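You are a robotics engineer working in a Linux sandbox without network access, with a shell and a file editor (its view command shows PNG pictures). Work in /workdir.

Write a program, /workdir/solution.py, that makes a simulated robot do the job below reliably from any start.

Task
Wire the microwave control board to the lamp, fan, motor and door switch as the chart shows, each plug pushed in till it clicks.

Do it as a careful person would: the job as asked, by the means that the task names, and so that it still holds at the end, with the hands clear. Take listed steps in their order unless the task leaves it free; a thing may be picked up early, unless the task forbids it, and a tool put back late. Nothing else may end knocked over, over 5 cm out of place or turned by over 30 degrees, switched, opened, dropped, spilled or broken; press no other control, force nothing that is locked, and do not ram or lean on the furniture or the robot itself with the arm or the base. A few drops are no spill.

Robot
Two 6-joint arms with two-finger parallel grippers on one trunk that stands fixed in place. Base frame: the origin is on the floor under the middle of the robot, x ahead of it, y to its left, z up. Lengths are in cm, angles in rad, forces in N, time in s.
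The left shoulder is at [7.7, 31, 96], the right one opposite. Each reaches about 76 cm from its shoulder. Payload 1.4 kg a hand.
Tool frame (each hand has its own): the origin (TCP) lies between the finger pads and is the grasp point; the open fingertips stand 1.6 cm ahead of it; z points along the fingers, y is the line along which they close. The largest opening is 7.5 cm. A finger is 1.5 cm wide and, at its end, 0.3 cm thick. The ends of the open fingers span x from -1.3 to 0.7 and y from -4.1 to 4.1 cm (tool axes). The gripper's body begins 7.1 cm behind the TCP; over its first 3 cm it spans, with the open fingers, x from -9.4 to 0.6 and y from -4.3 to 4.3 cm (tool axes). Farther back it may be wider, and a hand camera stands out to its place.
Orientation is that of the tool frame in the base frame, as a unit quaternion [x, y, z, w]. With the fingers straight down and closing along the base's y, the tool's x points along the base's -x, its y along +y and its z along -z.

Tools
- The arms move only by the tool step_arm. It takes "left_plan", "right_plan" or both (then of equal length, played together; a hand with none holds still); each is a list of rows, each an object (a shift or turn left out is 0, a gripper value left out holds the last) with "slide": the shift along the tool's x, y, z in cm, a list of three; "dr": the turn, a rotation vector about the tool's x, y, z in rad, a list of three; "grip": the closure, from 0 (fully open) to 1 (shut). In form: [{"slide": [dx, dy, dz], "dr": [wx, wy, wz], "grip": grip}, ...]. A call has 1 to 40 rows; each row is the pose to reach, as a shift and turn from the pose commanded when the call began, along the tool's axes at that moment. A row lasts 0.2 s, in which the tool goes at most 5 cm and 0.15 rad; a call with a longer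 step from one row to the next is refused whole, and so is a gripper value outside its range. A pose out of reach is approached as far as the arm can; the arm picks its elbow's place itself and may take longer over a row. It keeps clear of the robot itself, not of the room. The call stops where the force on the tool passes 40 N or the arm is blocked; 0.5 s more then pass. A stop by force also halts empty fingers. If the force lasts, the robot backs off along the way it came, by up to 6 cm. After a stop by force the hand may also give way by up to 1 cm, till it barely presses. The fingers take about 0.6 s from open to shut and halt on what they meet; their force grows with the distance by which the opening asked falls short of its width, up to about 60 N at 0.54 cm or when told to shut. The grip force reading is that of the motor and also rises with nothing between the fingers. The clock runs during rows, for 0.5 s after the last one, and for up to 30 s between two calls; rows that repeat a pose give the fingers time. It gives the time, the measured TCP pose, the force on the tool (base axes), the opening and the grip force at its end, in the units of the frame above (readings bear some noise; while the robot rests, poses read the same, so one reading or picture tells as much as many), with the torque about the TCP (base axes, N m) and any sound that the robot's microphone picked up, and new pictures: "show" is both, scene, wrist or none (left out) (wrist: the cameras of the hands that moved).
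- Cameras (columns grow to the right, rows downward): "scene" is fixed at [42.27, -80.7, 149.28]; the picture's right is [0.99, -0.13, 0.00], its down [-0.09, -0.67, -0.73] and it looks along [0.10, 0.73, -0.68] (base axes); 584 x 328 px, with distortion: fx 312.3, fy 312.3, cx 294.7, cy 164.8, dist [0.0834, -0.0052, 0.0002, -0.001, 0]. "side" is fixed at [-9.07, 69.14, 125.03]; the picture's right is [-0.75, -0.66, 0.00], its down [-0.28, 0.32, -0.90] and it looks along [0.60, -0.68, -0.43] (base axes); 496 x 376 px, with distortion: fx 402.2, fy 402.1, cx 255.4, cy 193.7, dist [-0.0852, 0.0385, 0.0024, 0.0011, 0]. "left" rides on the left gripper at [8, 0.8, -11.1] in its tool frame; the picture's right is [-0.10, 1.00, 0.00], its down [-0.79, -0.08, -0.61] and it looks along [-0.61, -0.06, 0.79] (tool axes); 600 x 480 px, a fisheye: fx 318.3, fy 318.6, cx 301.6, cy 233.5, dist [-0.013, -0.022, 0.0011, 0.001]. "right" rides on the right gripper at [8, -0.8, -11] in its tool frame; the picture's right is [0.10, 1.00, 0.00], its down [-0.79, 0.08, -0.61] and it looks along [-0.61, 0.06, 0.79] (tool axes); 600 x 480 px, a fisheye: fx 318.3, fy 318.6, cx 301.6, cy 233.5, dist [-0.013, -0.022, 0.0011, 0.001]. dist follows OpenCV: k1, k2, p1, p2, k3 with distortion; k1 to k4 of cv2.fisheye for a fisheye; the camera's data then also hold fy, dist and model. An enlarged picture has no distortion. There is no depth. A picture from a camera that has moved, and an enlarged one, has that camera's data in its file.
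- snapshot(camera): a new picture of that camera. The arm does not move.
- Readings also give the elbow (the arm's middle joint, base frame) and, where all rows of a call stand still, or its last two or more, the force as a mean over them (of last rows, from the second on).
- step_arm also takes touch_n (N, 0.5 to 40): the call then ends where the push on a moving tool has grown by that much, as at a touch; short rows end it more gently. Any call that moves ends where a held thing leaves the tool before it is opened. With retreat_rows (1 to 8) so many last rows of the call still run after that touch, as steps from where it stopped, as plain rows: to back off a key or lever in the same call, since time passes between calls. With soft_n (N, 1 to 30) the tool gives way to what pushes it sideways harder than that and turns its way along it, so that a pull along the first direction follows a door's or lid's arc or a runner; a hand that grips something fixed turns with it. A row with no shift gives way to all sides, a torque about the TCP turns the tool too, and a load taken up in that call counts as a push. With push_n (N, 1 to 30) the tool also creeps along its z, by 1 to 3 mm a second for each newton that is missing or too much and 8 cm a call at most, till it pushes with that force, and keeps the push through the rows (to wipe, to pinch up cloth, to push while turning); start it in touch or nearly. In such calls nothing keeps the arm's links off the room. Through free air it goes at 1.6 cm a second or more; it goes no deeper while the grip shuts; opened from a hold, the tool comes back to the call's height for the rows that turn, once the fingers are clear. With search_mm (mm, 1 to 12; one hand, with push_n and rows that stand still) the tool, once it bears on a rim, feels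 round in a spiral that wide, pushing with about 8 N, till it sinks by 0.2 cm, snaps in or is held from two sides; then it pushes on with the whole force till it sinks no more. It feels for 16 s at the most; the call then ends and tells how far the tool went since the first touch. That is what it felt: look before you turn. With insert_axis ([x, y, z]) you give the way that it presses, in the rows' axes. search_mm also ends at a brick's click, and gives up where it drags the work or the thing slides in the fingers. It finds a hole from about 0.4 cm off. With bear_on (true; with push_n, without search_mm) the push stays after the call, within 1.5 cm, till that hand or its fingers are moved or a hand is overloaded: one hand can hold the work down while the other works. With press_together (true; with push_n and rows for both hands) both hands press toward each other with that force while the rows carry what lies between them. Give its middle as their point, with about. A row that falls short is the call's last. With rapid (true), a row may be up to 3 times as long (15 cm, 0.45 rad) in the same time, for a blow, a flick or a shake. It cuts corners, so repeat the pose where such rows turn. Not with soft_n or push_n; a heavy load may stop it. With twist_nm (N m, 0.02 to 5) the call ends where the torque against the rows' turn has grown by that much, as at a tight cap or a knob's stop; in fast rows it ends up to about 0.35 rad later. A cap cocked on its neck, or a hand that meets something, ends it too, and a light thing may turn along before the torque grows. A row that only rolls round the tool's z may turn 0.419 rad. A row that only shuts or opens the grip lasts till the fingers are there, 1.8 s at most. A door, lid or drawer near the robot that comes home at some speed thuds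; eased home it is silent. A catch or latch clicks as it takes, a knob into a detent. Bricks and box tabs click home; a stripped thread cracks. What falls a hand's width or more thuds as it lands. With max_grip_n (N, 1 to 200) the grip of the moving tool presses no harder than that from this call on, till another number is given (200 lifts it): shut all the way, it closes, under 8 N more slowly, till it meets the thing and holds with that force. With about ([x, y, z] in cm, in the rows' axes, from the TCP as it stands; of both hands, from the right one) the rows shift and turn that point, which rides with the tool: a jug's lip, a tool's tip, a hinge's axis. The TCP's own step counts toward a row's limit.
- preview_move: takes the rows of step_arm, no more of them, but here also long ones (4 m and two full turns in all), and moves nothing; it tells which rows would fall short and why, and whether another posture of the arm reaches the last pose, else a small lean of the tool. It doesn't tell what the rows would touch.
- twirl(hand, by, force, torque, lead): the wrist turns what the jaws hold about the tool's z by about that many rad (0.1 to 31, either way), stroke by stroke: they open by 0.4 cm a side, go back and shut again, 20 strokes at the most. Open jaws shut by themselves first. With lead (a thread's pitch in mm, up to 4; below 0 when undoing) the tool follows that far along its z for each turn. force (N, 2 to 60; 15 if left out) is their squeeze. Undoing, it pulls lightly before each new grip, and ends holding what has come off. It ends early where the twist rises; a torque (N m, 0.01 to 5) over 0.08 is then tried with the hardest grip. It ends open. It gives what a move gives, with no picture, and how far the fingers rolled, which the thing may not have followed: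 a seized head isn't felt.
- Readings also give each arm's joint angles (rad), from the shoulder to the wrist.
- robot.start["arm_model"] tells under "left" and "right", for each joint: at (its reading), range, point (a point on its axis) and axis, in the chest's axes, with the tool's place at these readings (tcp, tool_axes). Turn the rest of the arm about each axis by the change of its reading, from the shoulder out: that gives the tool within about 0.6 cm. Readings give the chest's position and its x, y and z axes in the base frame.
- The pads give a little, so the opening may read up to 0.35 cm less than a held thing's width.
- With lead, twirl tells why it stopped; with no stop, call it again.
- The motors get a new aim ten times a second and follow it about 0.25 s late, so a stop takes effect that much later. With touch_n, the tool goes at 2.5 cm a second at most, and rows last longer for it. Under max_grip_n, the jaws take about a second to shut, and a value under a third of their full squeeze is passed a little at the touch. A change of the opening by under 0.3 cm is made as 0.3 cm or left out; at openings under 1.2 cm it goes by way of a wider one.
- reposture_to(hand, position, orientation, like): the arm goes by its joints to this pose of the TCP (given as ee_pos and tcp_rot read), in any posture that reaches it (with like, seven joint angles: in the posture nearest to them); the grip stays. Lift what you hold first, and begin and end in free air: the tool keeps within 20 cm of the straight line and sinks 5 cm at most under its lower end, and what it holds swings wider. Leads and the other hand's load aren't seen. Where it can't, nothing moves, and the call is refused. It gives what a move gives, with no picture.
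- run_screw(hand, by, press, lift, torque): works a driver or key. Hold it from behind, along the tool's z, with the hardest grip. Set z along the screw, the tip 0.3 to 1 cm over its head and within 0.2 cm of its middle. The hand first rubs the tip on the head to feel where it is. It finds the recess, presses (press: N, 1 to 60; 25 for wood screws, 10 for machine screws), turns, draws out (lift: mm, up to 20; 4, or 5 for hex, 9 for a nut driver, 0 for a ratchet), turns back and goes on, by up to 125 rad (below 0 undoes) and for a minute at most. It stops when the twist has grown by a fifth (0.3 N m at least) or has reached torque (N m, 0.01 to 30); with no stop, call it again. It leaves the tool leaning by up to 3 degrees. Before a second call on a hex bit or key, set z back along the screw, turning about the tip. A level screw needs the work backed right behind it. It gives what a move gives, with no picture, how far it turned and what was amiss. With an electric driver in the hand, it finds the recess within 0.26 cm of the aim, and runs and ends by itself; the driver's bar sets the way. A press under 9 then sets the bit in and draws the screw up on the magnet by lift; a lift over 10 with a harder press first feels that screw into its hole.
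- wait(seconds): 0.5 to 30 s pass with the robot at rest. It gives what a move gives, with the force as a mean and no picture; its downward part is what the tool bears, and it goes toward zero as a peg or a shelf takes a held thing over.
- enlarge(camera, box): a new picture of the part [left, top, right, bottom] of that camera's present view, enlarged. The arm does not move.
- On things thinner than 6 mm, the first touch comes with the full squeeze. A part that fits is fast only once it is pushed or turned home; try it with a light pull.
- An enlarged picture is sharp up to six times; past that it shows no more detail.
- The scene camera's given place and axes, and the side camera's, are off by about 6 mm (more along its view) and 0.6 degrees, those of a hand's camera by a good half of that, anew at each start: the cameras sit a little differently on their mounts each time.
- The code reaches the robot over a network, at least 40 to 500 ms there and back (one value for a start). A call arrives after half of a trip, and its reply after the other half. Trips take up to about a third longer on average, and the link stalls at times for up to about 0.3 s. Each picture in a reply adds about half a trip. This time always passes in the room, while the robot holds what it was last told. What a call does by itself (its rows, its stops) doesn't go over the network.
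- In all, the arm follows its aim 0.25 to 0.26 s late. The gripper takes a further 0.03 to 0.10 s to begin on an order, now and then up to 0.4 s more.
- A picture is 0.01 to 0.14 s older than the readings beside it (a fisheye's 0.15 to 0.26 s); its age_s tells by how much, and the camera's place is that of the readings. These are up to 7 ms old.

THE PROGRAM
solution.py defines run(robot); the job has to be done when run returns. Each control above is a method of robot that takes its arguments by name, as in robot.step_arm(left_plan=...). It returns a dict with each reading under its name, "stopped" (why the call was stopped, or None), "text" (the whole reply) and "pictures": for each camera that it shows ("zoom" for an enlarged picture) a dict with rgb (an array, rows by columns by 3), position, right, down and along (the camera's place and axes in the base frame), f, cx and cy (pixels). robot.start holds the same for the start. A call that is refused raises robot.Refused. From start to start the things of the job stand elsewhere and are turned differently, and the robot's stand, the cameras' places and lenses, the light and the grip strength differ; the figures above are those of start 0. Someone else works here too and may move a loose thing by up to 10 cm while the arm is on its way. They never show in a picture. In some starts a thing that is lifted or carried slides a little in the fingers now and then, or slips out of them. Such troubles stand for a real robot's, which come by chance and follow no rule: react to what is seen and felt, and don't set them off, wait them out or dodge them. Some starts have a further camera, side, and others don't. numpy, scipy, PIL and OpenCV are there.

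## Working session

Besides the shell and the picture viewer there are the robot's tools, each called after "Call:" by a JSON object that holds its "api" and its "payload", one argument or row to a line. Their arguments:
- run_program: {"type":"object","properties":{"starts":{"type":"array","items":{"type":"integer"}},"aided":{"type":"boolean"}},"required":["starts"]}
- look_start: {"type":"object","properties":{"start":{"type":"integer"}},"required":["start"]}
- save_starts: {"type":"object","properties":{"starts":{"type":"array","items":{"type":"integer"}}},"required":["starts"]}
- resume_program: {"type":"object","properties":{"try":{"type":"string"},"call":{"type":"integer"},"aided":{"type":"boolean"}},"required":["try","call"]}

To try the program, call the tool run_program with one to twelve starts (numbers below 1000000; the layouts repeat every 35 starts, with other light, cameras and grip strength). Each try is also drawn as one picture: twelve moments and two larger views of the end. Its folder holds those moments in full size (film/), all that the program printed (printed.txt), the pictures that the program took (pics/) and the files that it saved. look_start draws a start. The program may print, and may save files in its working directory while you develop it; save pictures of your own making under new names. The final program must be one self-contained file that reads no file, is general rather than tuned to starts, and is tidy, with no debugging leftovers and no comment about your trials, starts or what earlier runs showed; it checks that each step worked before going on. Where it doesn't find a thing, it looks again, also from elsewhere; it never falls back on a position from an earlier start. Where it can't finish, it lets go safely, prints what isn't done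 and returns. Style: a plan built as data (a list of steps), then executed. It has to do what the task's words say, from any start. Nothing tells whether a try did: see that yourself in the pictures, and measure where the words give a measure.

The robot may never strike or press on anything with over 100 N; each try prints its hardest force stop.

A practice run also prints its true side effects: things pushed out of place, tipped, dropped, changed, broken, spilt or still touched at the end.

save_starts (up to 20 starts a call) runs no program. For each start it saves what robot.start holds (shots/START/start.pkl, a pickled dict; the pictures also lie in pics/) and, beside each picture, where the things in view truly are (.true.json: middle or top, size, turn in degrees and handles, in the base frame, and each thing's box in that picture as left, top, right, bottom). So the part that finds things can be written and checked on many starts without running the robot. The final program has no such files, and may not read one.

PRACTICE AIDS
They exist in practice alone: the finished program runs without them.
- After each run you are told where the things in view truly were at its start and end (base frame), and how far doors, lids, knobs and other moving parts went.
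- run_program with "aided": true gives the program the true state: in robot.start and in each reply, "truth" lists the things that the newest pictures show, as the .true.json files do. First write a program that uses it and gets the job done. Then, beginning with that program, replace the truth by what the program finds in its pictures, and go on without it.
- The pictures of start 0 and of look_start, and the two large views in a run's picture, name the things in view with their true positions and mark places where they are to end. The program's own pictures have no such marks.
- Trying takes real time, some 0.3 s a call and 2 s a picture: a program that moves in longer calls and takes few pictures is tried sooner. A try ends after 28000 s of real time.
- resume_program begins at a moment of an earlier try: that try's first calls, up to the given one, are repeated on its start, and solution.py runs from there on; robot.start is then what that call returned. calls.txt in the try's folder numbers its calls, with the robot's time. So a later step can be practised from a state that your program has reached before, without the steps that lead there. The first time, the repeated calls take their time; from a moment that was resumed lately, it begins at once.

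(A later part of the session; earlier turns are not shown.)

View /workdir/m.png

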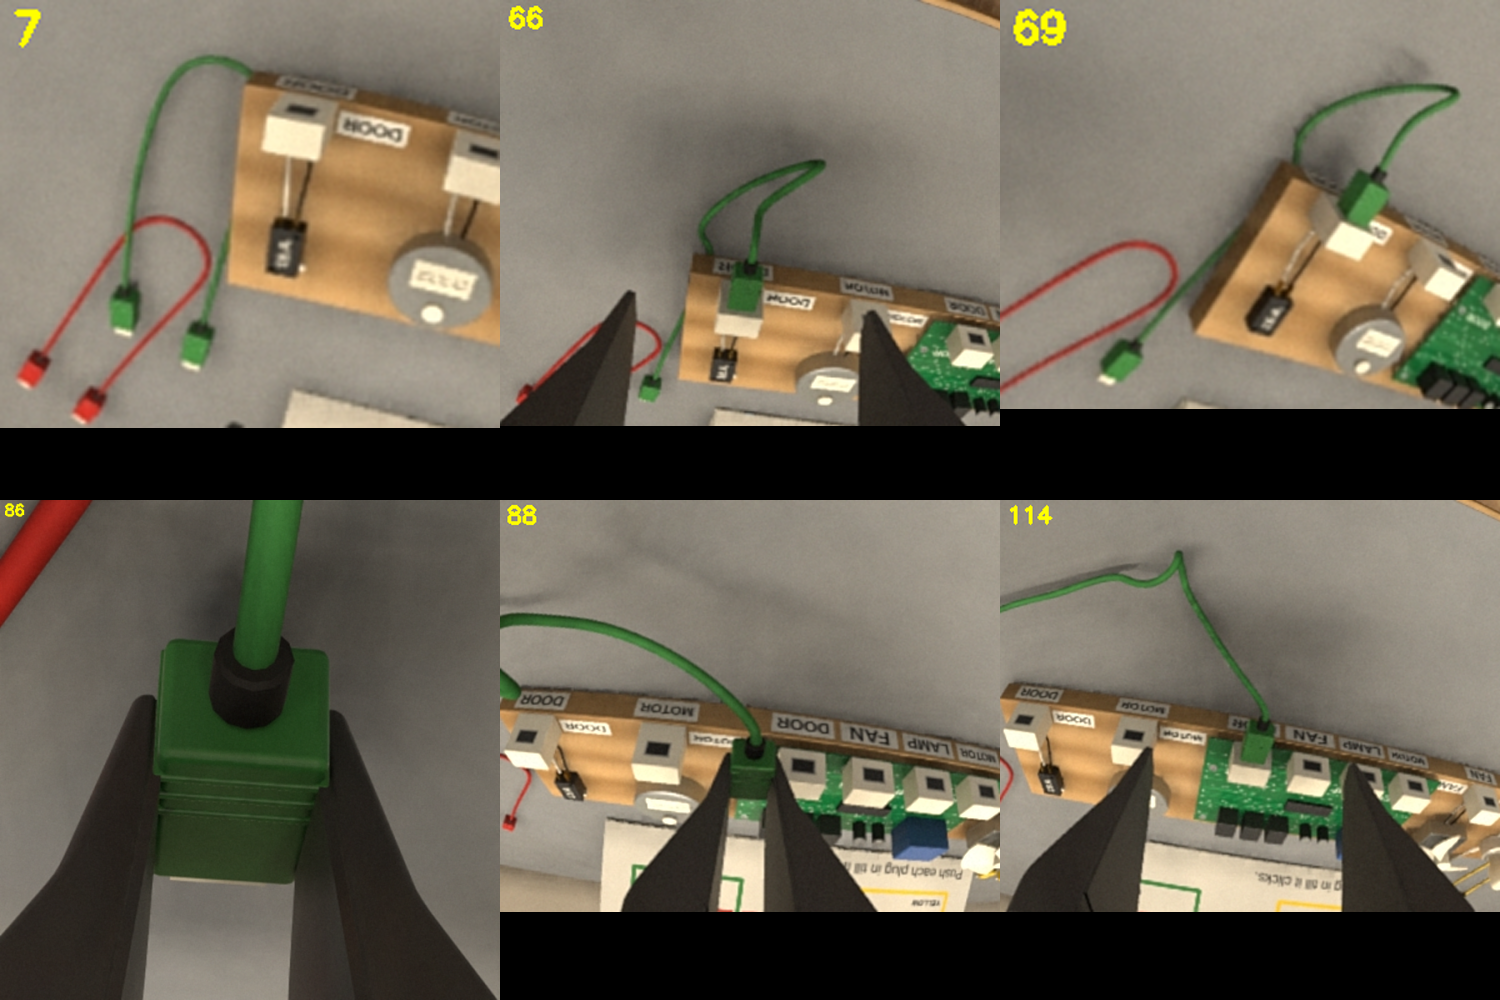

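```bash
cd /workdir && wc -l src/*.py && cat src/a_vision.py
```

```text
  415 src/a_vision.py
  228 src/b_hand.py
  580 src/c_job.py
   37 src/d_plan.py
 1260 total
"""Wire the microwave control board: plug four two-ended harnesses into the test rig as the chart shows.

Lengths are in cm and angles in rad. A pose is a 4 x 4 matrix. The frames of the rig and of a plug have
x along the way a plug goes in, y to the left and z up.
"""
import re

import cv2
import numpy as np
from numpy.linalg import inv, norm
from scipy.spatial import ConvexHull
from scipy.spatial.transform import Rotation

# ---------------------------------------------------------------- geometry


def rot(vector):
    return Rotation.from_rotvec(vector).as_matrix()


def rotvec(R):
    return Rotation.from_matrix(R).as_rotvec()


def pose(R=np.eye(3), p=(0, 0, 0)):
    T = np.eye(4)
    T[:3, :3], T[:3, 3] = R, p
    return T


def shift(x=0.0, y=0.0, z=0.0):
    return pose(p=(x, y, z))


def turn(x=0.0, y=0.0, z=0.0):
    return pose(rot([x, y, z]))


def twist(v):
    return pose(rot(v[3:]), v[:3])


def untwist(T):
    return np.r_[T[:3, 3], rotvec(T[:3, :3])]


def apply(T, points):
    return np.asarray(points) @ T[:3, :3].T + T[:3, 3]


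def unit(v):
    return v / np.maximum(norm(v, axis=-1, keepdims=True), 1e-12)


def heading(T):
    return np.arctan2(T[1, 0], T[0, 0])


def level(x, y, z, yaw=0.0):
    return pose(rot([0, 0, yaw]), (x, y, z))


def upright(T):
    return level(*T[:3, 3], heading(T))


def apart(A, B):
    return norm(A[:3, 3] - B[:3, 3])


def blend(A, B, t):
    """The pose at the share t of the straight way from A to B."""
    return pose(rot(rotvec(B[:3, :3] @ A[:3, :3].T) * t) @ A[:3, :3], A[:3, 3] + (B[:3, 3] - A[:3, 3]) * t)


# ---------------------------------------------------------------- pictures

# Paints as (lightness, hue in degrees, chroma) against the grey table, in log-opponent colour.
PAINTS = dict(table=(0, 0, 0), white=(0.25, 0, 0), label=(0.08, 0, 0), black=(-0.65, 0, 0), wood=(0, 68, 0.42),
              pcb=(-0.2, 172, 0.5), relay=(-0.1, -118, 0.5), yellow=(0, 84, 1.0), blue=(-0.18, -118, 0.64),
              red=(-0.3, 34, 0.88), green=(-0.24, 153, 0.44))
OPPONENT = np.array([[0.2, 0.2, 0.2], [0.71, -0.71, 0], [0.41, 0.41, -0.82]], np.float32)


def paint_tone(name):
    light, hue, chroma = PAINTS[name]
    return np.array([light, chroma * np.cos(np.radians(hue)), chroma * np.sin(np.radians(hue))])


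class View:
    """A picture with its lens. Its tone is given against the grey of the table."""

    def __init__(self, picture, grey=None):
        self.rgb = picture["rgb"]
        axes = np.array([picture["right"], picture["down"], picture["along"]]).T
        self.given = pose(Rotation.from_matrix(axes).as_matrix(), picture["position"])
        self.f = np.array([picture["f"], picture.get("fy", picture["f"])])
        self.c = np.array([picture["cx"], picture["cy"]])
        self.lens = [*picture["dist"][::-1], 1] if picture.get("model") == "fisheye" else None
        self.scale = max(1.0, self.f[0] / 640)
        tone = np.log(cv2.GaussianBlur(self.rgb.astype(np.float32), (0, 0), 0.7) + 12) @ OPPONENT.T
        if grey is None:
            grey = np.median(tone[(tone[..., 0] > 2.5) & (norm(tone[..., 1:], axis=2) < 0.25)], axis=0)
        self.grey, self.tone = grey, tone - grey
        self.size = np.array(tone.shape[1::-1])

    def project(self, X):
        if self.lens is None:
            return X[..., :2] / np.maximum(X[..., 2:], 1e-3) * self.f + self.c
        r = np.maximum(np.hypot(X[..., 0], X[..., 1]), 1e-9)
        a = np.minimum(np.arctan2(r, X[..., 2]), 1.4)
        return X[..., :2] * (a * np.polyval(self.lens, a * a) / r)[..., None] * self.f + self.c

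    def ray(self, uv):
        m = (np.asarray(uv, float) - self.c) / self.f
        if self.lens is not None:
            r = a = np.maximum(norm(m, axis=-1, keepdims=True), 1e-9)
            for _ in range(5):
                a = np.minimum(r / np.polyval(self.lens, a * a), 1.4)
            m = m * np.tan(a) / r
        return unit(np.concatenate([m, np.ones_like(m[..., :1])], axis=-1))

    def shows(self, uv, margin=3):
        inside = ((uv > margin) & (uv < self.size - 1 - margin)).all(axis=-1)
        return inside if self.lens is None else inside & (norm(uv - self.c, axis=-1) < 0.99 * self.f[0] - margin)

    def mask(self, paint):
        _, hue, chroma = PAINTS[paint]
        a, b = self.tone[..., 1], self.tone[..., 2]
        off = (np.degrees(np.arctan2(b, a)) - hue + 180) % 360 - 180
        return ((np.abs(off) < (10 if paint == "yellow" else 16)) & (np.hypot(a, b) > 0.5 * chroma)).astype(np.uint8)


def sample(image, uv):
    uv = uv.astype(np.float32)
    return cv2.remap(image, uv[..., 0], uv[..., 1], cv2.INTER_LINEAR, borderMode=cv2.BORDER_REPLICATE)


def block(xs, ys, zs, radius=0.0):
    """The corners of a box, with its edges rounded by the radius."""
    arc = np.radians([0, 30, 60, 90]) if radius else [0.0]
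    ball = radius * np.array([(np.cos(a) * np.cos(b), np.sin(a) * np.cos(b), np.sin(b)) for a in arc for b in arc])
    middle, half = np.mean([xs, ys, zs], axis=1), np.ptp([xs, ys, zs], axis=1) / 2 - radius
    return np.concatenate([middle + (half + ball) * (x, y, z) for x in (-1, 1) for y in (-1, 1) for z in (-1, 1)])


def rod(*rings):
    """The corners of a twelve-sided rod along x, from rings (x, radius)."""
    return np.array([(x, r * np.cos(a), r * np.sin(a)) for x, r in rings for a in np.arange(12) * np.pi / 6])


def both(half):
    return -half, half


class Model:
    """A thing made of convex parts (paint, corners). A part with no paint only hides."""

    def __init__(self, parts, spacing):
        self.tones = np.array([paint_tone(p) if p else [np.nan] * 3 for p, _ in parts] + [paint_tone("table")])
        planes, edges = [], []
        for paint, corners in parts:
            hull = ConvexHull(corners)
            planes.append(np.unique(hull.equations.round(6), axis=0))
            for i, neighbours in enumerate(hull.neighbors if paint else ()):
                for j in neighbours[neighbours > i]:
                    a, b = corners[np.intersect1d(hull.simplices[i], hull.simplices[j])]
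                    if norm(a - b) > 0.14 and norm(hull.equations[i] - hull.equations[j]) > 1e-3:
                        count = int(np.clip(norm(a - b) / spacing, 2 + (norm(a - b) > 0.5), 17 / spacing))
                        for t in (np.arange(count) + 0.8) / (count + 0.6):
                            edges.append([*(a + t * (b - a)), *unit(b - a), *hull.equations[i], *hull.equations[j]])
        self.planes, self.first = np.concatenate(planes), np.cumsum([0] + [len(p) for p in planes[:-1]])
        self.points, self.along, self.face_a, self.face_b = np.split(np.array(edges), [3, 6, 10], axis=1)

    def cast(self, eye, rays):
        """The part that each ray meets first (-1 for none), and how far off."""
        rate = rays @ self.planes[:, :3].T + 1e-12
        t = -(self.planes @ [*eye, 1]) / rate
        near = np.maximum.reduceat(np.where(rate < 0, t, -1e6), self.first, axis=1)
        far = np.minimum.reduceat(np.where(rate > 0, t, 1e6), self.first, axis=1)
        t = np.where((near <= far) & (near > 0), near, 1e6)
        return np.where(t.min(axis=1) < 1e6, t.argmin(axis=1), -1), t.min(axis=1)

    def distance(self, points):
        """How far points lie outside the thing, at least."""
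        return np.maximum.reduceat(points @ self.planes[:, :3].T + self.planes[:, 3], self.first, axis=1).min(axis=1)

    def covers(self, T, X):
        """Which points in the camera's frame lie behind the thing, with the thing at T."""
        back = inv(T)
        return self.cast(back[:3, 3], unit(X @ back[:3, :3].T))[1] < norm(X, axis=1)

    def outline(self, T, hidden=None, view=None):
        """The edge points seen with the model at T in the camera: places, directions across, steps in tone."""
        eye = inv(T)[:, 3]
        rim = (self.face_a @ eye > 0) != (self.face_b @ eye > 0)
        if view is not None:
            rim &= view.shows(view.project(apply(T, self.points)))
        points, rays = self.points[rim], self.points[rim] - eye[:3]
        across = unit(np.cross(self.along[rim], rays))
        (a, ta), (b, tb) = (self.cast(eye[:3], unit(rays + s * across)) for s in (0.001, -0.001))
        step = np.nan_to_num(self.tones[a] - self.tones[b])
        seen = (np.minimum(ta, tb) > norm(rays, axis=1) - 0.03) & (norm(step, axis=1) > 0.12)
        if hidden is not None:
            seen &= ~hidden(apply(T, points))
        return points[seen], across[seen], step[seen]


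def find_edges(view, T, points, across, step, reach):
    """Look across each outline point for its step in tone. Gives the pixels, the normals and which were found."""
    uv = view.project(apply(T, points))
    t = unit(view.project(apply(T, points + 0.01 * np.cross(across, unit(points - inv(T)[:3, 3])))) - uv)
    n = np.c_[-t[:, 1], t[:, 0]]
    n *= np.sign(((view.project(apply(T, points + 0.01 * across)) - uv) * n).sum(axis=1))[:, None]
    gap = int(round(6 * np.sqrt(view.scale)))
    way = np.arange(-int(2 * reach) - gap, int(2 * reach) + gap + 1) / 2
    line = uv[:, None] + n[:, None] * way[:, None]
    profile = sum(sample(view.tone, line + (k * view.scale * t)[:, None]) for k in (-1, 0, 1)) / 3
    profile = (profile * (step / (step ** 2).sum(axis=1)[:, None])[:, None]).sum(axis=2)
    rise, way = profile[:, gap:] - profile[:, :-gap], (way[gap:] + way[:-gap]) / 2
    mid = rise[:, 1:-1]
    merit = np.minimum(mid, 0.6) * (1 - 0.5 * (way[1:-1] / (reach + gap / 4)) ** 2)
    merit = np.where((mid >= rise[:, 2:]) & (mid > rise[:, :-2]), merit, 0)
    j, rows = merit.argmax(axis=1) + 1, np.arange(len(uv))
    a, b, c = rise[rows, j - 1], rise[rows, j], rise[rows, j + 1]
    offset = way[j] + np.clip(0.25 * (a - c) / np.minimum(a - 2 * b + c, -1e-6), -0.5, 0.5)
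    return uv + n * offset[:, None], n, merit.max(axis=1) > 0.15


def fit(pairs, T, spread, hidden=None, prior=None, reaches=(7, 4, 3, 2)):
    """Refine a thing's pose T in the camera by its edges, from pairs of model and view. It is held near the prior
    by the spread of each of its six freedoms. Gives the pose and the share of the outline that is borne out."""
    prior, stiffness = T if prior is None else prior, 1 / np.square(spread)
    for reach in reaches:
        matches, total = [], 0
        for model, view in pairs:
            points, across, step = model.outline(T, hidden, view)
            if len(points):
                uv, n, found = find_edges(view, T, points, across, step, reach * view.scale)
                matches.append((view, points[found], uv[found], n[found]))
                total += len(points)
        if total < 20:
            return T, 0.0

        def misses(T):
            return np.concatenate([((v.project(apply(T, P)) - uv) * n).sum(axis=1) / v.scale for v, P, uv, n in matches])

        for width in (0.5, 0.5, 0.3, 0.3):
            r = misses(T)
            J = np.array([misses(T @ twist(d)) - r for d in np.eye(6) * 1e-4]).T / 1e-4
            w = 4 / (1 + (r / (width * reach)) ** 2) ** 2
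            T = T @ twist(-np.linalg.solve(J.T @ (J * w[:, None]) + np.diag(stiffness),
                                           J.T @ (w * r) + stiffness * untwist(inv(prior) @ T)))
    return T, (np.abs(misses(T)) < 1).sum() / total


def best_pose(model, view, poses, sway, hidden=None, blur=2.5):
    """Of the poses, each with the camera swayed by up to that angle, the one whose outline lies best on edges."""
    image = cv2.GaussianBlur(view.tone, (0, 0), blur)
    slopes = [cv2.Sobel(image, cv2.CV_32F, dx, 1 - dx, scale=blur / 3.2) for dx in (1, 0)]
    count = int(sway * view.f[0] / (1.3 * blur))
    angles = np.arange(-count, count + 1) * 1.3 * blur / view.f[0]
    sways = Rotation.from_rotvec([(x, y, 0) for x in angles for y in angles]).as_matrix()
    ranked = []
    for T in poses:
        outline = model.outline(T, hidden)
        keep = np.flatnonzero(view.shows(view.project(apply(T, outline[0])), -10))
        if len(keep) < 20:
            ranked.append((0.0, T))
            continue
        points, across, step = (a[keep[::1 + len(keep) // 300]] for a in outline)
        X = apply(T, points)
        n = unit(view.project(apply(T, points + 0.01 * across)) - view.project(X))
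        uv = view.project(np.einsum("kij,nj->kni", sways, X))
        step = step / (step ** 2).sum(axis=1)[:, None]
        rise = sum((sample(slopes[k], uv) * step).sum(axis=2) * n[:, k] for k in (0, 1))
        merit = (np.clip(rise, -0.3, 0.6) * view.shows(uv)).mean(axis=1)
        ranked.append((merit.max(), pose(sways[merit.argmax()]) @ T))
    return [T for _, T in sorted(ranked, key=lambda item: -item[0])]


# ---------------------------------------------------------------- the things

TABLE = 74.0                                       # height of the bench
FACE, HOLE = -5.72, 3.56                           # the sockets' fronts and the height of their holes, in the rig
SOCKETS = (20.5, 13.0, 5.7, 1.9, -1.9, -5.7, -13.0, -20.5)   # from left to right, as on the chart
SHOULDER, TIP = 0.8, 1.6                           # where a plug's body and its nose end, from its middle
COLOURS = ("yellow", "blue", "green", "red")


def rig_model(spacing):
    boxes = [("wood", both(5.74), both(23.5), (0.2, 2.0)), ("pcb", (-5.6, 4.0), both(8.47), (2.46, 2.62)),
             ("relay", (0.75, 3.47), (3.48, 6.78), (2.62, 5.0)),
             (None, (-1.5, 5.7), (9.5, 16.5), (2, 7.2)), (None, (0, 4), (18.8, 22.4), (2, 7.2)),
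             (None, (-0.5, 5), (-15.6, -10.4), (2, 4)), (None, (0, 4), (-22, -19), (2, 3.6)),
             (None, (0.5, 4.2), (-6.8, 2.5), (2.6, 4.3))]
    for y in SOCKETS:
        boxes += [("white", (FACE, FACE + 1.7), (y - 1.19, y + 1.19), (2.62 if abs(y) < 8 else 2.0, 4.58)),
                  ("black", (FACE - 0.001, FACE), (y - 0.565, y + 0.565), (HOLE - 0.36, HOLE + 0.36)),
                  ("label", (-5.741, -5.74), (y - 1.695, y + 1.695), (0.53, 1.7))]
    return Model([(paint, block(*ranges)) for paint, *ranges in boxes], spacing)


def plug_model(colour):
    return Model([(colour, block((-1.6, SHOULDER), both(0.745), both(0.655), 0.11)),
                  ("white", block((SHOULDER - 0.01, TIP - 0.03), both(0.505), both(0.302))),
                  ("black", rod((-1.59, 0.339), (-2.3, 0.339), (-2.35, 0.29))),
                  (None, rod((-2.34, 0.23), (-3.8, 0.3))),
                  *((colour, block((x - 0.046, x + 0.046), both(0.78), both(0.66))) for x in (-1.25, -0.95, -0.65))], 0.07)


RIG, RIG_CLOSE = rig_model(0.35), rig_model(0.1)
PLUGS = {colour: plug_model(colour) for colour in COLOURS}
PLUG_HULL = Model([("black", block((-1.7, SHOULDER + 0.05), both(0.83), both(0.72))),
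                   ("black", block((-4, TIP), both(0.55), both(0.35)))], 1.0)


def on_plane(camera, rays, z):
    """Where rays of a camera meet the level plane at height z."""
    d = rays @ camera[:3, :3].T
    return camera[:3, 3] + d * ((z - camera[2, 3]) / np.minimum(d[..., 2:], -1e-3))


def thick_spots(view, camera, colour, z):
    """The places at height z where a patch of that colour is as thick as a plug, the thickest first."""
    mask = cv2.morphologyEx(view.mask(colour), cv2.MORPH_CLOSE, np.ones((3, 3), np.uint8))
    depth = cv2.GaussianBlur(cv2.distanceTransform(np.pad(mask, 1), cv2.DIST_L2, 5)[1:-1, 1:-1], (0, 0), view.scale)
    v, u = np.nonzero((depth >= cv2.dilate(depth, np.ones((5, 5), np.uint8))) & (depth > 1.5))
    rays = view.ray(np.c_[u, v])
    places = on_plane(camera, rays, z)
    radii = depth[v, u] * norm(places - camera[:3, 3], axis=1) / view.f[0]
    if view.lens is None:
        radii *= rays[:, 2] ** 1.5
    spots = []
    for i in np.argsort(-radii):
        if 0.42 < radii[i] < 1.35 and all(norm(places[i] - p) > 1.5 for p in spots):
            spots.append(places[i])
    return spots


def thin_stretches(places):
    """From the places of a lead's pixels, level poses along its straight stretches, about a centimetre apart."""
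    places = places[np.unique(np.round(places * 12), axis=0, return_index=True)[1]]
    stretches = []
    for seed in places[np.unique(np.round(places), axis=0, return_index=True)[1]]:
        near = places[norm(places - seed, axis=1) < 1.5]
        if len(near) > 12:
            sizes, axes = np.linalg.eigh(np.cov(near.T))
            if sizes[2] > 0.65 ** 2 and sizes[1] < 0.27 ** 2:
                stretches.append(level(*near.mean(axis=0), np.arctan(axes[1, 2] / (axes[0, 2] + 1e-9))))
    return stretches


def plug_marks(view, T, colour):
    """How well a plug at T in the camera has its colour on the body, a pale nose and a dark boot (0 to 1)."""
    model, eye = PLUGS[colour], inv(T)[:3, 3]
    grid = np.stack(np.meshgrid(np.arange(-2.15, 1.6, 0.1), (-0.2, 0, 0.2), (-0.15, 0.15)), axis=-1).reshape(-1, 3)
    box, _ = model.cast(eye, unit(grid - eye))
    uv = view.project(apply(T, grid))[None]
    tone, painted = sample(view.tone, uv)[0], sample(view.mask(colour), uv)[0] > 0
    body = (box == 0) | (box > 3)
    light = np.median(tone[body, 0]) - PAINTS[colour][0]
    pale = (norm(tone[:, 1:], axis=1) < 0.6 * PAINTS[colour][2]) & (tone[:, 0] > light - 0.1)
    parts = [painted[body], pale[box == 1], (tone[:, 0] < light - 0.3)[box == 2]]
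    return np.mean([part.mean() for part in parts if len(part) > 3])


def find_plug(view, camera, colour, spot, hidden=None, yaws=np.arange(0, 6.28, 0.2618)):
    """Fit a plug that lies near a spot, flat or on its side. Gives its pose in the camera and the fit's merit."""
    model, best = PLUGS[colour], (None, 0.0)
    blur = 0.09 * view.f[0] / norm(spot - camera[:3, 3])
    for roll in (0, np.pi / 2):
        poses = [inv(camera) @ level(*spot, yaw) @ shift(0.4) @ turn(x=roll) for yaw in yaws]
        for T in best_pose(model, view, poses, 0.6 / norm(spot - camera[:3, 3]), hidden, max(blur, 1.2))[:3]:
            T, merit = fit([(model, view)], T, (1, 1, 1, 0.07, 0.07, 0.2), hidden, reaches=(6, 4, 3, 2, 2))
            merit *= min(1.0, 0.15 + plug_marks(view, T, colour))
            if merit > best[1]:
                best = (T, merit)
    return best


def find_rig(view, camera, hidden):
    """Search a wide picture for the rig by its green board. Gives its pose in the camera and the fit's merit."""
    mask = cv2.morphologyEx(view.mask("pcb"), cv2.MORPH_CLOSE, np.ones((5, 5), np.uint8))
    count, labels, stats, _ = cv2.connectedComponentsWithStats(cv2.morphologyEx(mask, cv2.MORPH_OPEN, np.ones((5, 5), np.uint8)))
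    best = (None, 0.0)
    for label in 1 + np.argsort(-stats[1:, cv2.CC_STAT_AREA])[:2]:
        v, u = np.nonzero(labels == label)
        x, y, _ = np.median(on_plane(camera, view.ray(np.c_[u, v]), TABLE + 2.6), axis=0)
        poses = [inv(camera) @ level(x, y, TABLE + dz, yaw) @ shift(1) for yaw in np.arange(-0.6, 0.61, 0.04) for dz in (-1, 1)]
        for T in best_pose(RIG, view, poses, 0.12, hidden, 3.0)[:3]:
            found = fit([(RIG, view)], T, (3, 3, 3, 0.2, 0.2, 0.2), hidden, reaches=(9, 7, 5, 4, 3, 2))
            best = max(best, found, key=lambda item: item[1])
        if best[1] > 0.55:
            break
    return best


def behind_gripper(mount, width):
    """A test for the points in a hand camera's frame that its own gripper hides."""
    eye = mount[:3, 3]

    def hidden(X):
        d = apply(mount, X) - eye
        d = np.where(np.abs(d) < 1e-6, 1e-6, d)
        t = (0.65 - eye[0]) / d[:, 0]
        out, z = np.abs(eye[1] + t * d[:, 1]) - width / 2, eye[2] + t * d[:, 2]
        hit = (t > 0) & (t < 1.1) & ((z < -3.3) & (out < 3.6) | (z < 1.8) & (out > -0.1) & (out < 1.1 - 0.4 * z))
        for side in (-1, 1):
            t = (side * (width / 2 - 0.1) - eye[1]) / d[:, 1]
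            x, z = eye[0] + t * d[:, 0], eye[2] + t * d[:, 2]
            hit |= (t > 0) & (t < 1) & (z < 1.8) & (x < 0.8) & (x > z - 2.1)
        return hit

    return hidden
```

```bash
cd /workdir && cat src/b_hand.py src/d_plan.py && cat build.sh && cat dbg.py
```

```text
# ---------------------------------------------------------------- the arms

JOINTS = [0, 1, 3, 4, 5, 6]                                    # the six joints among the seven readings
SLACK = np.array([5.5, 20, 11, 12, 9, 8]) / 1000               # how far friction lets each joint trail its aim
STIFFNESS = np.array([80, 75, 75, 15, 12.5, 15]) * 100.0       # N cm per rad
DOWN = turn(y=np.pi)                                           # fingers down, closing along y
OPEN = 7.5


class Trouble(Exception):
    """A step did not work out."""


def facing(x, y, z, yaw=0.0, pitch=0.0):
    """A tool pose with the fingers down, tilted forward by pitch and turned by yaw."""
    return level(x, y, z, yaw) @ turn(y=-pitch) @ DOWN


class Arm:
    """One arm, led by its joints so that their friction and give can be allowed for."""

    def __init__(self, robot, side):
        self.robot, self.side, self.sign = robot, side, 1 if side == "left" else -1
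        model, chest = robot.start["arm_model"][side], np.array([0, 0, robot.start["chest position"][2]])
        self.zero, self.limits = np.array(model["at"])[JOINTS], np.array(model["range"])[JOINTS]
        self.points, self.axes = np.array(model["point"])[JOINTS] + chest, unit(np.array(model["axis"])[JOINTS])
        self.tool = pose(Rotation.from_matrix(np.array(model["tool_axes"]).T).as_matrix(), model["tcp"] + chest)
        self.tilt, self.rise = np.zeros(3), 0.0                # how the hand truly lies against its readings
        self.aim, self.clicks = self.zero.copy(), 0
        self.read(robot.start)

    def read(self, reply):
        self.reply = reply
        self.clicks += bool(re.search(r"heard:.*(snap|click)", reply["text"]))
        self.width = reply[self.side + "_width"]
        self.force = np.array(reply.get(self.side + "_mean force", reply[self.side + "_contact_force"]))
        q = np.array(reply[self.side + "_joint angles"])[JOINTS]
        T, J = self.forward(q)
        self.reading = pose(T[:3, :3], reply[self.side + "_ee_pos"])
        self.q = q + self.joint_step(J, self.reading, T, 3.0)
        return reply

    def forward(self, q):
        """The tool's pose at these joint angles, and its Jacobian."""
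        R, t, axes, points = np.eye(3), np.zeros(3), [], []
        for axis, point, Ri in zip(self.axes, self.points, rot(self.axes * (q - self.zero)[:, None])):
            axes.append(R @ axis)
            points.append(R @ point + t)
            R, t = R @ Ri, t + R @ (point - Ri @ point)
        T = pose(R, t) @ self.tool
        return T, np.vstack([np.cross(axes, T[:3, 3] - points).T, np.transpose(axes)])

    @staticmethod
    def joint_step(J, goal, T, damping):
        weight = np.array([1, 1, 1, 20, 20, 20.0])
        miss, J = np.r_[goal[:3, 3] - T[:3, 3], rotvec(goal[:3, :3] @ T[:3, :3].T)] * weight, J * weight[:, None]
        return np.linalg.solve(J.T @ J + damping * np.eye(6), J.T @ miss)

    def corrected(self, T, way=1):
        """The true pose for a reading (way 1), or the reading for a true pose (way -1)."""
        azimuth = np.arctan2(T[1, 3] - self.points[0, 1], T[0, 3] - self.points[0, 0])
        return pose(rot(rot([0, 0, azimuth]) @ self.tilt * way) @ T[:3, :3], T[:3, 3] + [0, 0, self.rise * way])

    @property
    def pose(self):
        return self.corrected(self.reading)

    def solve(self, T, q=None, margin=0.03):
        """The joint angles for a tool pose, that far inside the joints' ranges, or None."""
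        goal = self.corrected(T, -1)
        if q is None:
            azimuth = np.arctan2(T[1, 3] - self.points[0, 1], T[0, 3] - self.points[0, 0])
            roll = (azimuth - np.arctan2(-T[0, 1], T[1, 1]) + np.pi) % (2 * np.pi) - np.pi
            q = np.array([azimuth, 0.7, 1.3, 0.8, np.pi / 2, roll])
        low, high = self.limits[:, 0] + margin, self.limits[:, 1] - margin
        low[2] = 0.3 + margin
        for _ in range(30):
            q = np.clip(q, low, high)
            now, J = self.forward(q)
            step = self.joint_step(J, goal, now, 0.2)
            if np.abs(step).max() < 1e-5:
                return q
            q = q + step * min(1.0, 0.4 / np.abs(step).max())
        return None

    def nearest(self, T, q):
        """The joint angles for a pose, or for one a little nearer to the shoulder where it is out of reach."""
        inward = unit((self.points[0] - T[:3, 3]) * (1, 1, 0))
        for back in (0, 0.4, 1, 2, 3.5):
            found = self.solve(shift(*back * inward) @ T, q)
            if found is not None:
                return found
        raise Trouble(f"the {self.side} arm can't reach there")

    def play(self, aims, width=None):
        """Send joint aims as rows, cut to the rows' limits, with the fingers going to that opening."""
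        rows, grip = [], {} if width is None else dict(grip=1 - width / OPEN)
        for aim in aims:
            last = rows[-1] if rows else self.aim
            step = untwist(inv(self.forward(last)[0]) @ self.forward(aim)[0])
            count = int(max(norm(step[:3]) / 4.5, norm(step[3:]) / 0.135)) + 1
            rows += [last + (aim - last) * (i + 1) / count for i in range(count)]
        for first in range(0, len(rows), 40):
            origin, part = inv(self.forward(self.aim)[0]), rows[first:first + 40]
            steps = [untwist(origin @ self.forward(aim)[0]).tolist() for aim in part]
            plan = [dict(slide=s[:3], dr=s[3:], **grip) for s in steps]
            self.read(self.robot.step_arm(**{self.side + "_plan": plan}))
            self.aim = part[-1]
            if self.reply["stopped"]:
                self.aim = self.q.copy()
                break
        return self.reply

    def route(self, goals, stride=3.0):
        """The joint angles along straight ways through the goals."""
        way, last = [self.q], self.pose
        for goal in goals:
            step = untwist(inv(last) @ goal)
            count = int(max(norm(step[:3]) / stride, norm(step[3:]) / (0.04 * stride))) + 1
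            for i in range(count):
                way.append(self.nearest(blend(last, goal, (i + 1) / count), way[-1]))
            last = goal
        return way

    def follow(self, way, width=None):
        """Go along joint angles, with each aim ahead by its joint's slack, easing into the last one."""
        way = [*way[:-1], *(way[-1] + (way[-2] - way[-1]) * share for share in (0.4, 0.1, 0))]
        aims, lead, anchor = [], self.aim - self.q, way[0]
        for q in way[1:]:
            moving = np.abs(q - anchor) > 0.0012
            lead, anchor = np.where(moving, SLACK * np.sign(q - anchor), lead), np.where(moving, q, anchor)
            aims.append(q + lead)
        return self.play(aims + aims[-1:] * 2, width)

    def move(self, *goals, stride=3.0, width=None):
        if self.follow(self.route(goals, stride), width)["stopped"]:
            raise Trouble(f"the {self.side} arm was stopped: {self.reply['stopped']}")

    def settle(self, goal, within=0.07, loose=(0, 0, 0), tries=5):
        """Go to a pose and nudge the joints until the readings agree with it, less so along the loose direction.
        Shoulder and elbow move in jerks, so the last bit is left to the other joints."""
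        self.move(goal, stride=1.5)
        weigh = np.diag([1, 1, 1, 2.0, 2.0, 2.0])
        weigh[:3, :3] -= 0.7 * np.outer(loose, loose)
        for _ in range(tries):
            now, J = self.pose, weigh @ self.forward(self.q)[1]
            miss = weigh @ np.r_[goal[:3, 3] - now[:3, 3], rotvec(goal[:3, :3] @ now[:3, :3].T)]
            if norm(miss) < within:
                break
            for used in ([0, 3, 4, 5], [0, 1, 3, 4, 5], [0, 1, 2, 3, 4, 5]):
                step = np.zeros(6)
                step[used] = np.linalg.solve(J[:, used].T @ J[:, used] + 0.05 * np.eye(len(used)), J[:, used].T @ miss)
                if norm(miss - J @ step) < 0.8 * within:
                    break
            way, lead = np.sign(step), self.aim - self.q
            lead = way * np.maximum(0.7 * SLACK + np.abs(step), way * lead + np.minimum(np.abs(step), 0.004))
            self.play([np.where(np.abs(step) * norm(J, axis=0) > 0.25 * within, self.q + lead, self.aim)])
        self.nudges = _ #D

    def push(self, q, forces):
        """From the joint angles q, set the aims so far off that the soft joints press with these forces in turn."""
        leads = np.array(forces) @ self.forward(q)[1][:3] / STIFFNESS
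        return self.play(q + leads + 0.8 * np.clip(1.5 * leads, -SLACK, SLACK))

    def grip(self, width):
        return self.play([self.aim] * 3, width)


class Hand(Arm):
    """An arm with its camera."""

    def __init__(self, robot, side):
        super().__init__(robot, side)
        self.view = View(robot.start["pictures"][side])
        self.mount = inv(self.reading) @ self.view.given

    @property
    def camera(self):
        return self.pose @ self.mount

    @property
    def hidden(self):
        return behind_gripper(self.mount, self.width)

    def look(self):
        self.view = View(self.robot.snapshot(camera=self.side)["pictures"][self.side])
        return self.view

    def zoom(self, points, least=100):
        """An enlarged picture that holds these points (base frame)."""
        uv = self.view.project(apply(inv(self.camera), points))
        half = min(max(least, *np.ptp(uv, axis=0)) / 2, 200)
        middle = np.clip((uv.min(axis=0) + uv.max(axis=0)) / 2, half, self.view.size - half)
        box = np.r_[middle - half, middle + half].round().astype(int).tolist()
        return View(self.robot.enlarge(camera=self.side, box=box)["pictures"]["zoom"], self.view.grey)

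    def learn(self, T, height, tilt=1.0):
        """Correct the readings by a thing at T in the camera that is known to lie level at that height."""
        azimuth = np.arctan2(self.reading[1, 3] - self.points[0, 1], self.reading[0, 3] - self.points[0, 0])
        self.tilt = self.tilt + tilt * rot([0, 0, -azimuth]) @ np.cross((self.camera @ T)[:3, 2], [0, 0, 1])
        self.rise += height - (self.camera @ T)[2, 3]
        return upright(self.camera @ T)

    def calibrate(self):
        """Find where the camera truly sits on the hand from the two open fingertips, seen against the bench."""
        tips = np.array([[0.62, side * (self.width / 2 + 0.13), 1.6] for side in (-1, 1)])
        view = self.zoom(apply(self.pose, np.r_[tips + [0, -0.8, 0], tips + [0, 0.8, 0]]))
        rays = []
        for u, v in view.project(apply(inv(self.mount), tips)).astype(int):
            top, left = max(v - 55, 0), max(u - 45, 0)
            patch = view.tone[top:v + 55, left:u + 45]
            low, high = np.percentile(patch[..., 0], (3, 60))
            dark = (patch[..., 0] < (low + high) / 2) & (norm(patch[..., 1:], axis=2) < 0.25)
            _, labels, stats, _ = cv2.connectedComponentsWithStats(dark.astype(np.uint8))
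            if high - low < 0.15 or len(stats) < 2:
                return False
            rows, columns = np.nonzero(labels == 1 + stats[1:, cv2.CC_STAT_AREA].argmax())
            rays.append(view.ray([left + columns[rows <= rows.min() + 4].mean(), top + rows.min()]))
        rays = np.array(rays) @ self.mount[:3, :3].T
        across = [np.eye(3) - np.outer(ray, ray) for ray in rays]
        eye = np.linalg.solve(sum(across), sum(A @ tip for A, tip in zip(across, tips)))
        log(self.side, 'mount', self.mount[:3, 3], eye) #D
        if norm(eye - self.mount[:3, 3]) > 1.3:
            return False
        self.mount[:3, 3] = eye
        return True


# ---------------------------------------------------------------- the plan

# Each harness on the chart, with the socket of its part and its socket on the board.
CHART = dict(yellow=(0, 3), blue=(1, 4), red=(6, 2), green=(7, 5))
SURVEY = [(name, dict(side=side)) for side in ("right", "left") for name in ("prepare", "look_over")]


def wiring_plan(job):
    """The steps that wire the board and then go over every socket once more. The side whose hand has the longer
    way goes first, while the bench in front of the rig is free, and on each side the nearer harness."""
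    first = "right" if job.rig[1, 3] > 0 else "left"
    found = {colour: job.found.get(colour, ("left" if CHART[colour][0] < 4 else "right", 99)) for colour in CHART}
    order = sorted(CHART, key=lambda colour: (found[colour][0] != first, found[colour][1]))
    wiring = [("connect", dict(colour=colour, socket=socket, side=found[colour][0]))
              for colour in order for socket in CHART[colour]]
    going_over = sorted(wiring, key=lambda step: step[1]["socket"], reverse=first == "left")
    return wiring + going_over


def execute(job, steps):
    for name, arguments in steps:
        try:
            getattr(job, name)(**arguments)
        except job.faults as fault:
            print("not done:", fault)


def run(robot):
    job = Wiring(robot)
    execute(job, SURVEY)
    if job.rig is None:
        print("not done: the rig wasn't found, so nothing is wired")
    else:
        execute(job, wiring_plan(job))
    execute(job, [("park", {})])
#!/bin/bash
# build.sh            -> a b c d + dbg.py
# build.sh final      -> without debug lines
# build.sh FILE       -> a b c d + dbg.py + FILE (defines experiment(robot))
cd /workdir
if [ "$1" = final ]; then cat src/[a-d]_*.py | grep -v '#D$' > solution.py
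else cat src/[a-d]_*.py dbg.py $1 > solution.py; fi
python3 -c "import ast;ast.parse(open('/workdir/solution.py').read())" && wc -l solution.py


# ================= debug harness
import pickle, time, os, builtins, traceback
np.set_printoptions(suppress=True, precision=2, linewidth=200, legacy='1.25')
LOG = open('log.txt', 'w'); CALLS = [0]; ROBOT = [None]
def log(*a): LOG.write(f'{CALLS[0]:4d} ' + ' '.join(map(str, a)) + '\n'); LOG.flush()
TROUBLES = [0, 5]; MAXCALLS = [750]
class Abort(Exception): pass
def print(*a):
    log('!!', *a); TROUBLES[0] += 1
    if TROUBLES[0] > TROUBLES[1]: raise Abort
def show(T): return np.r_[T[:3, 3], np.degrees(rotvec(T[:3, :3])).round(1)]
def flat(T): return np.r_[T[:2, 3], np.degrees(heading(T)).round(1)]
def heard(r): return ' '.join(l for l in r['text'].splitlines() if l.startswith('heard'))
def dbg(view, items, tag, hidden=None):
    im = view.rgb[:, :, ::-1].copy()
    for k, (model, T) in enumerate(items):
        for u in view.project(apply(T, model.outline(T, hidden if k == 0 else None, view)[0])):
            cv2.circle(im, tuple(np.round(u).astype(int)), 1, (255, 0, 255) if k == 0 else (255, 255, 0), -1)
    cv2.imwrite(f'd{CALLS[0]:03d}_{tag}.jpg', im)
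def truth(job, socket):
    t = ROBOT[0].last.get('truth')
    if not t: return ''
    t = t['things'] if isinstance(t, dict) else t
    rig = [e for e in t if 'rig' in e['name']]
    if not rig: return ''
    R = level(*rig[0]['centre'][:2], 74, np.radians(rig[0]['yaw'] + 90))
    pl = [apply(inv(R), e['centre']) - [FACE - TIP, SOCKETS[socket], HOLE] for e in t if e['name'] == job.colour + ' harness plug']
    return f"TRUE {min(pl, key=norm) if pl else ''}"
class Spy:
    time = 0
    def __init__(s, robot): s.robot, s.start, s.Refused, s.last = robot, robot.start, robot.Refused, robot.start
    def __getattr__(s, name):
        def call(**kw):
            if CALLS[0] > MAXCALLS[0] or os.path.exists('/workdir/STOP'): raise Abort
            s.last = r = getattr(s.robot, name)(**kw); CALLS[0] += 1; s.time = r.get('time_s', s.time)
            if r.get('stopped') or (heard(r) and 'snap' not in heard(r)): log('** ', name, r.get('stopped'), heard(r))
            if name in ('snapshot', 'enlarge') and JOB[0] is not None:
                j = JOB[0]; h = j.hand
                SHOTS[CALLS[0]] = dict(side=h.side, camera=h.camera, mount=h.mount.copy(), width=h.width, rig=j.rig, held=j.held, filled=dict(j.filled), colour=j.colour, grey=h.view.grey)
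            return r
        return call
JOB = [None]; SHOTS = {}
def save(job, tag):
    robot = job.hands['left'].robot
    state = {k: v for k, v in job.__dict__.items() if k not in ('hands', 'hand', 'robot', 'faults')}
    hands = {s: {k: v for k, v in h.__dict__.items() if k not in ('robot', 'reply', 'view')} for s, h in job.hands.items()}
    pickle.dump((state, hands, job.hand and job.hand.side), open(f'state_{CALLS[0]:03d}_{tag}.pkl', 'wb'))
def restore(robot, path):
    state, hands, side = pickle.load(open(path, 'rb'))
    job = Wiring.__new__(Wiring); job.__dict__.update(state); job.hands = {}
    for s, d in hands.items():
        h = job.hands[s] = Hand.__new__(Hand); h.__dict__.update(d); h.robot = robot
    job.hand = job.hands.get(side); job.robot = robot; job.faults = (Trouble, robot.Refused); JOB[0] = job
    for h in job.hands.values(): h.look()
    return job
_connect, _init = Wiring.connect, Wiring.__init__
def connect(self, *a, **k):
    log('==== connect', a or k, round(ROBOT[0].time), 'cpu', round(time.process_time()), time.strftime('%H:%M:%S')); save(self, 'connect')
    try: return _connect(self, *a, **k)
    finally: pickle.dump(SHOTS, open('shots.pkl', 'wb'))
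def init(self, robot): _init(self, robot); JOB[0] = self
Wiring.connect, Wiring.__init__ = connect, init
_run = run
def run(robot):
    ROBOT[0] = Spy(robot)
    try: (globals().get('experiment') or _run)(ROBOT[0])
    except Abort: builtins.print('aborted')
    except Exception: log(traceback.format_exc()); raise
    finally:
        pickle.dump(SHOTS, open('shots.pkl', 'wb'))
        log('END', JOB[0] and JOB[0].filled, round(ROBOT[0].time), 'cpu', round(time.process_time()), time.strftime('%H:%M:%S'))
        builtins.print('in', JOB[0] and len(JOB[0].filled), 'calls', CALLS[0], 'troubles', TROUBLES[0])
```

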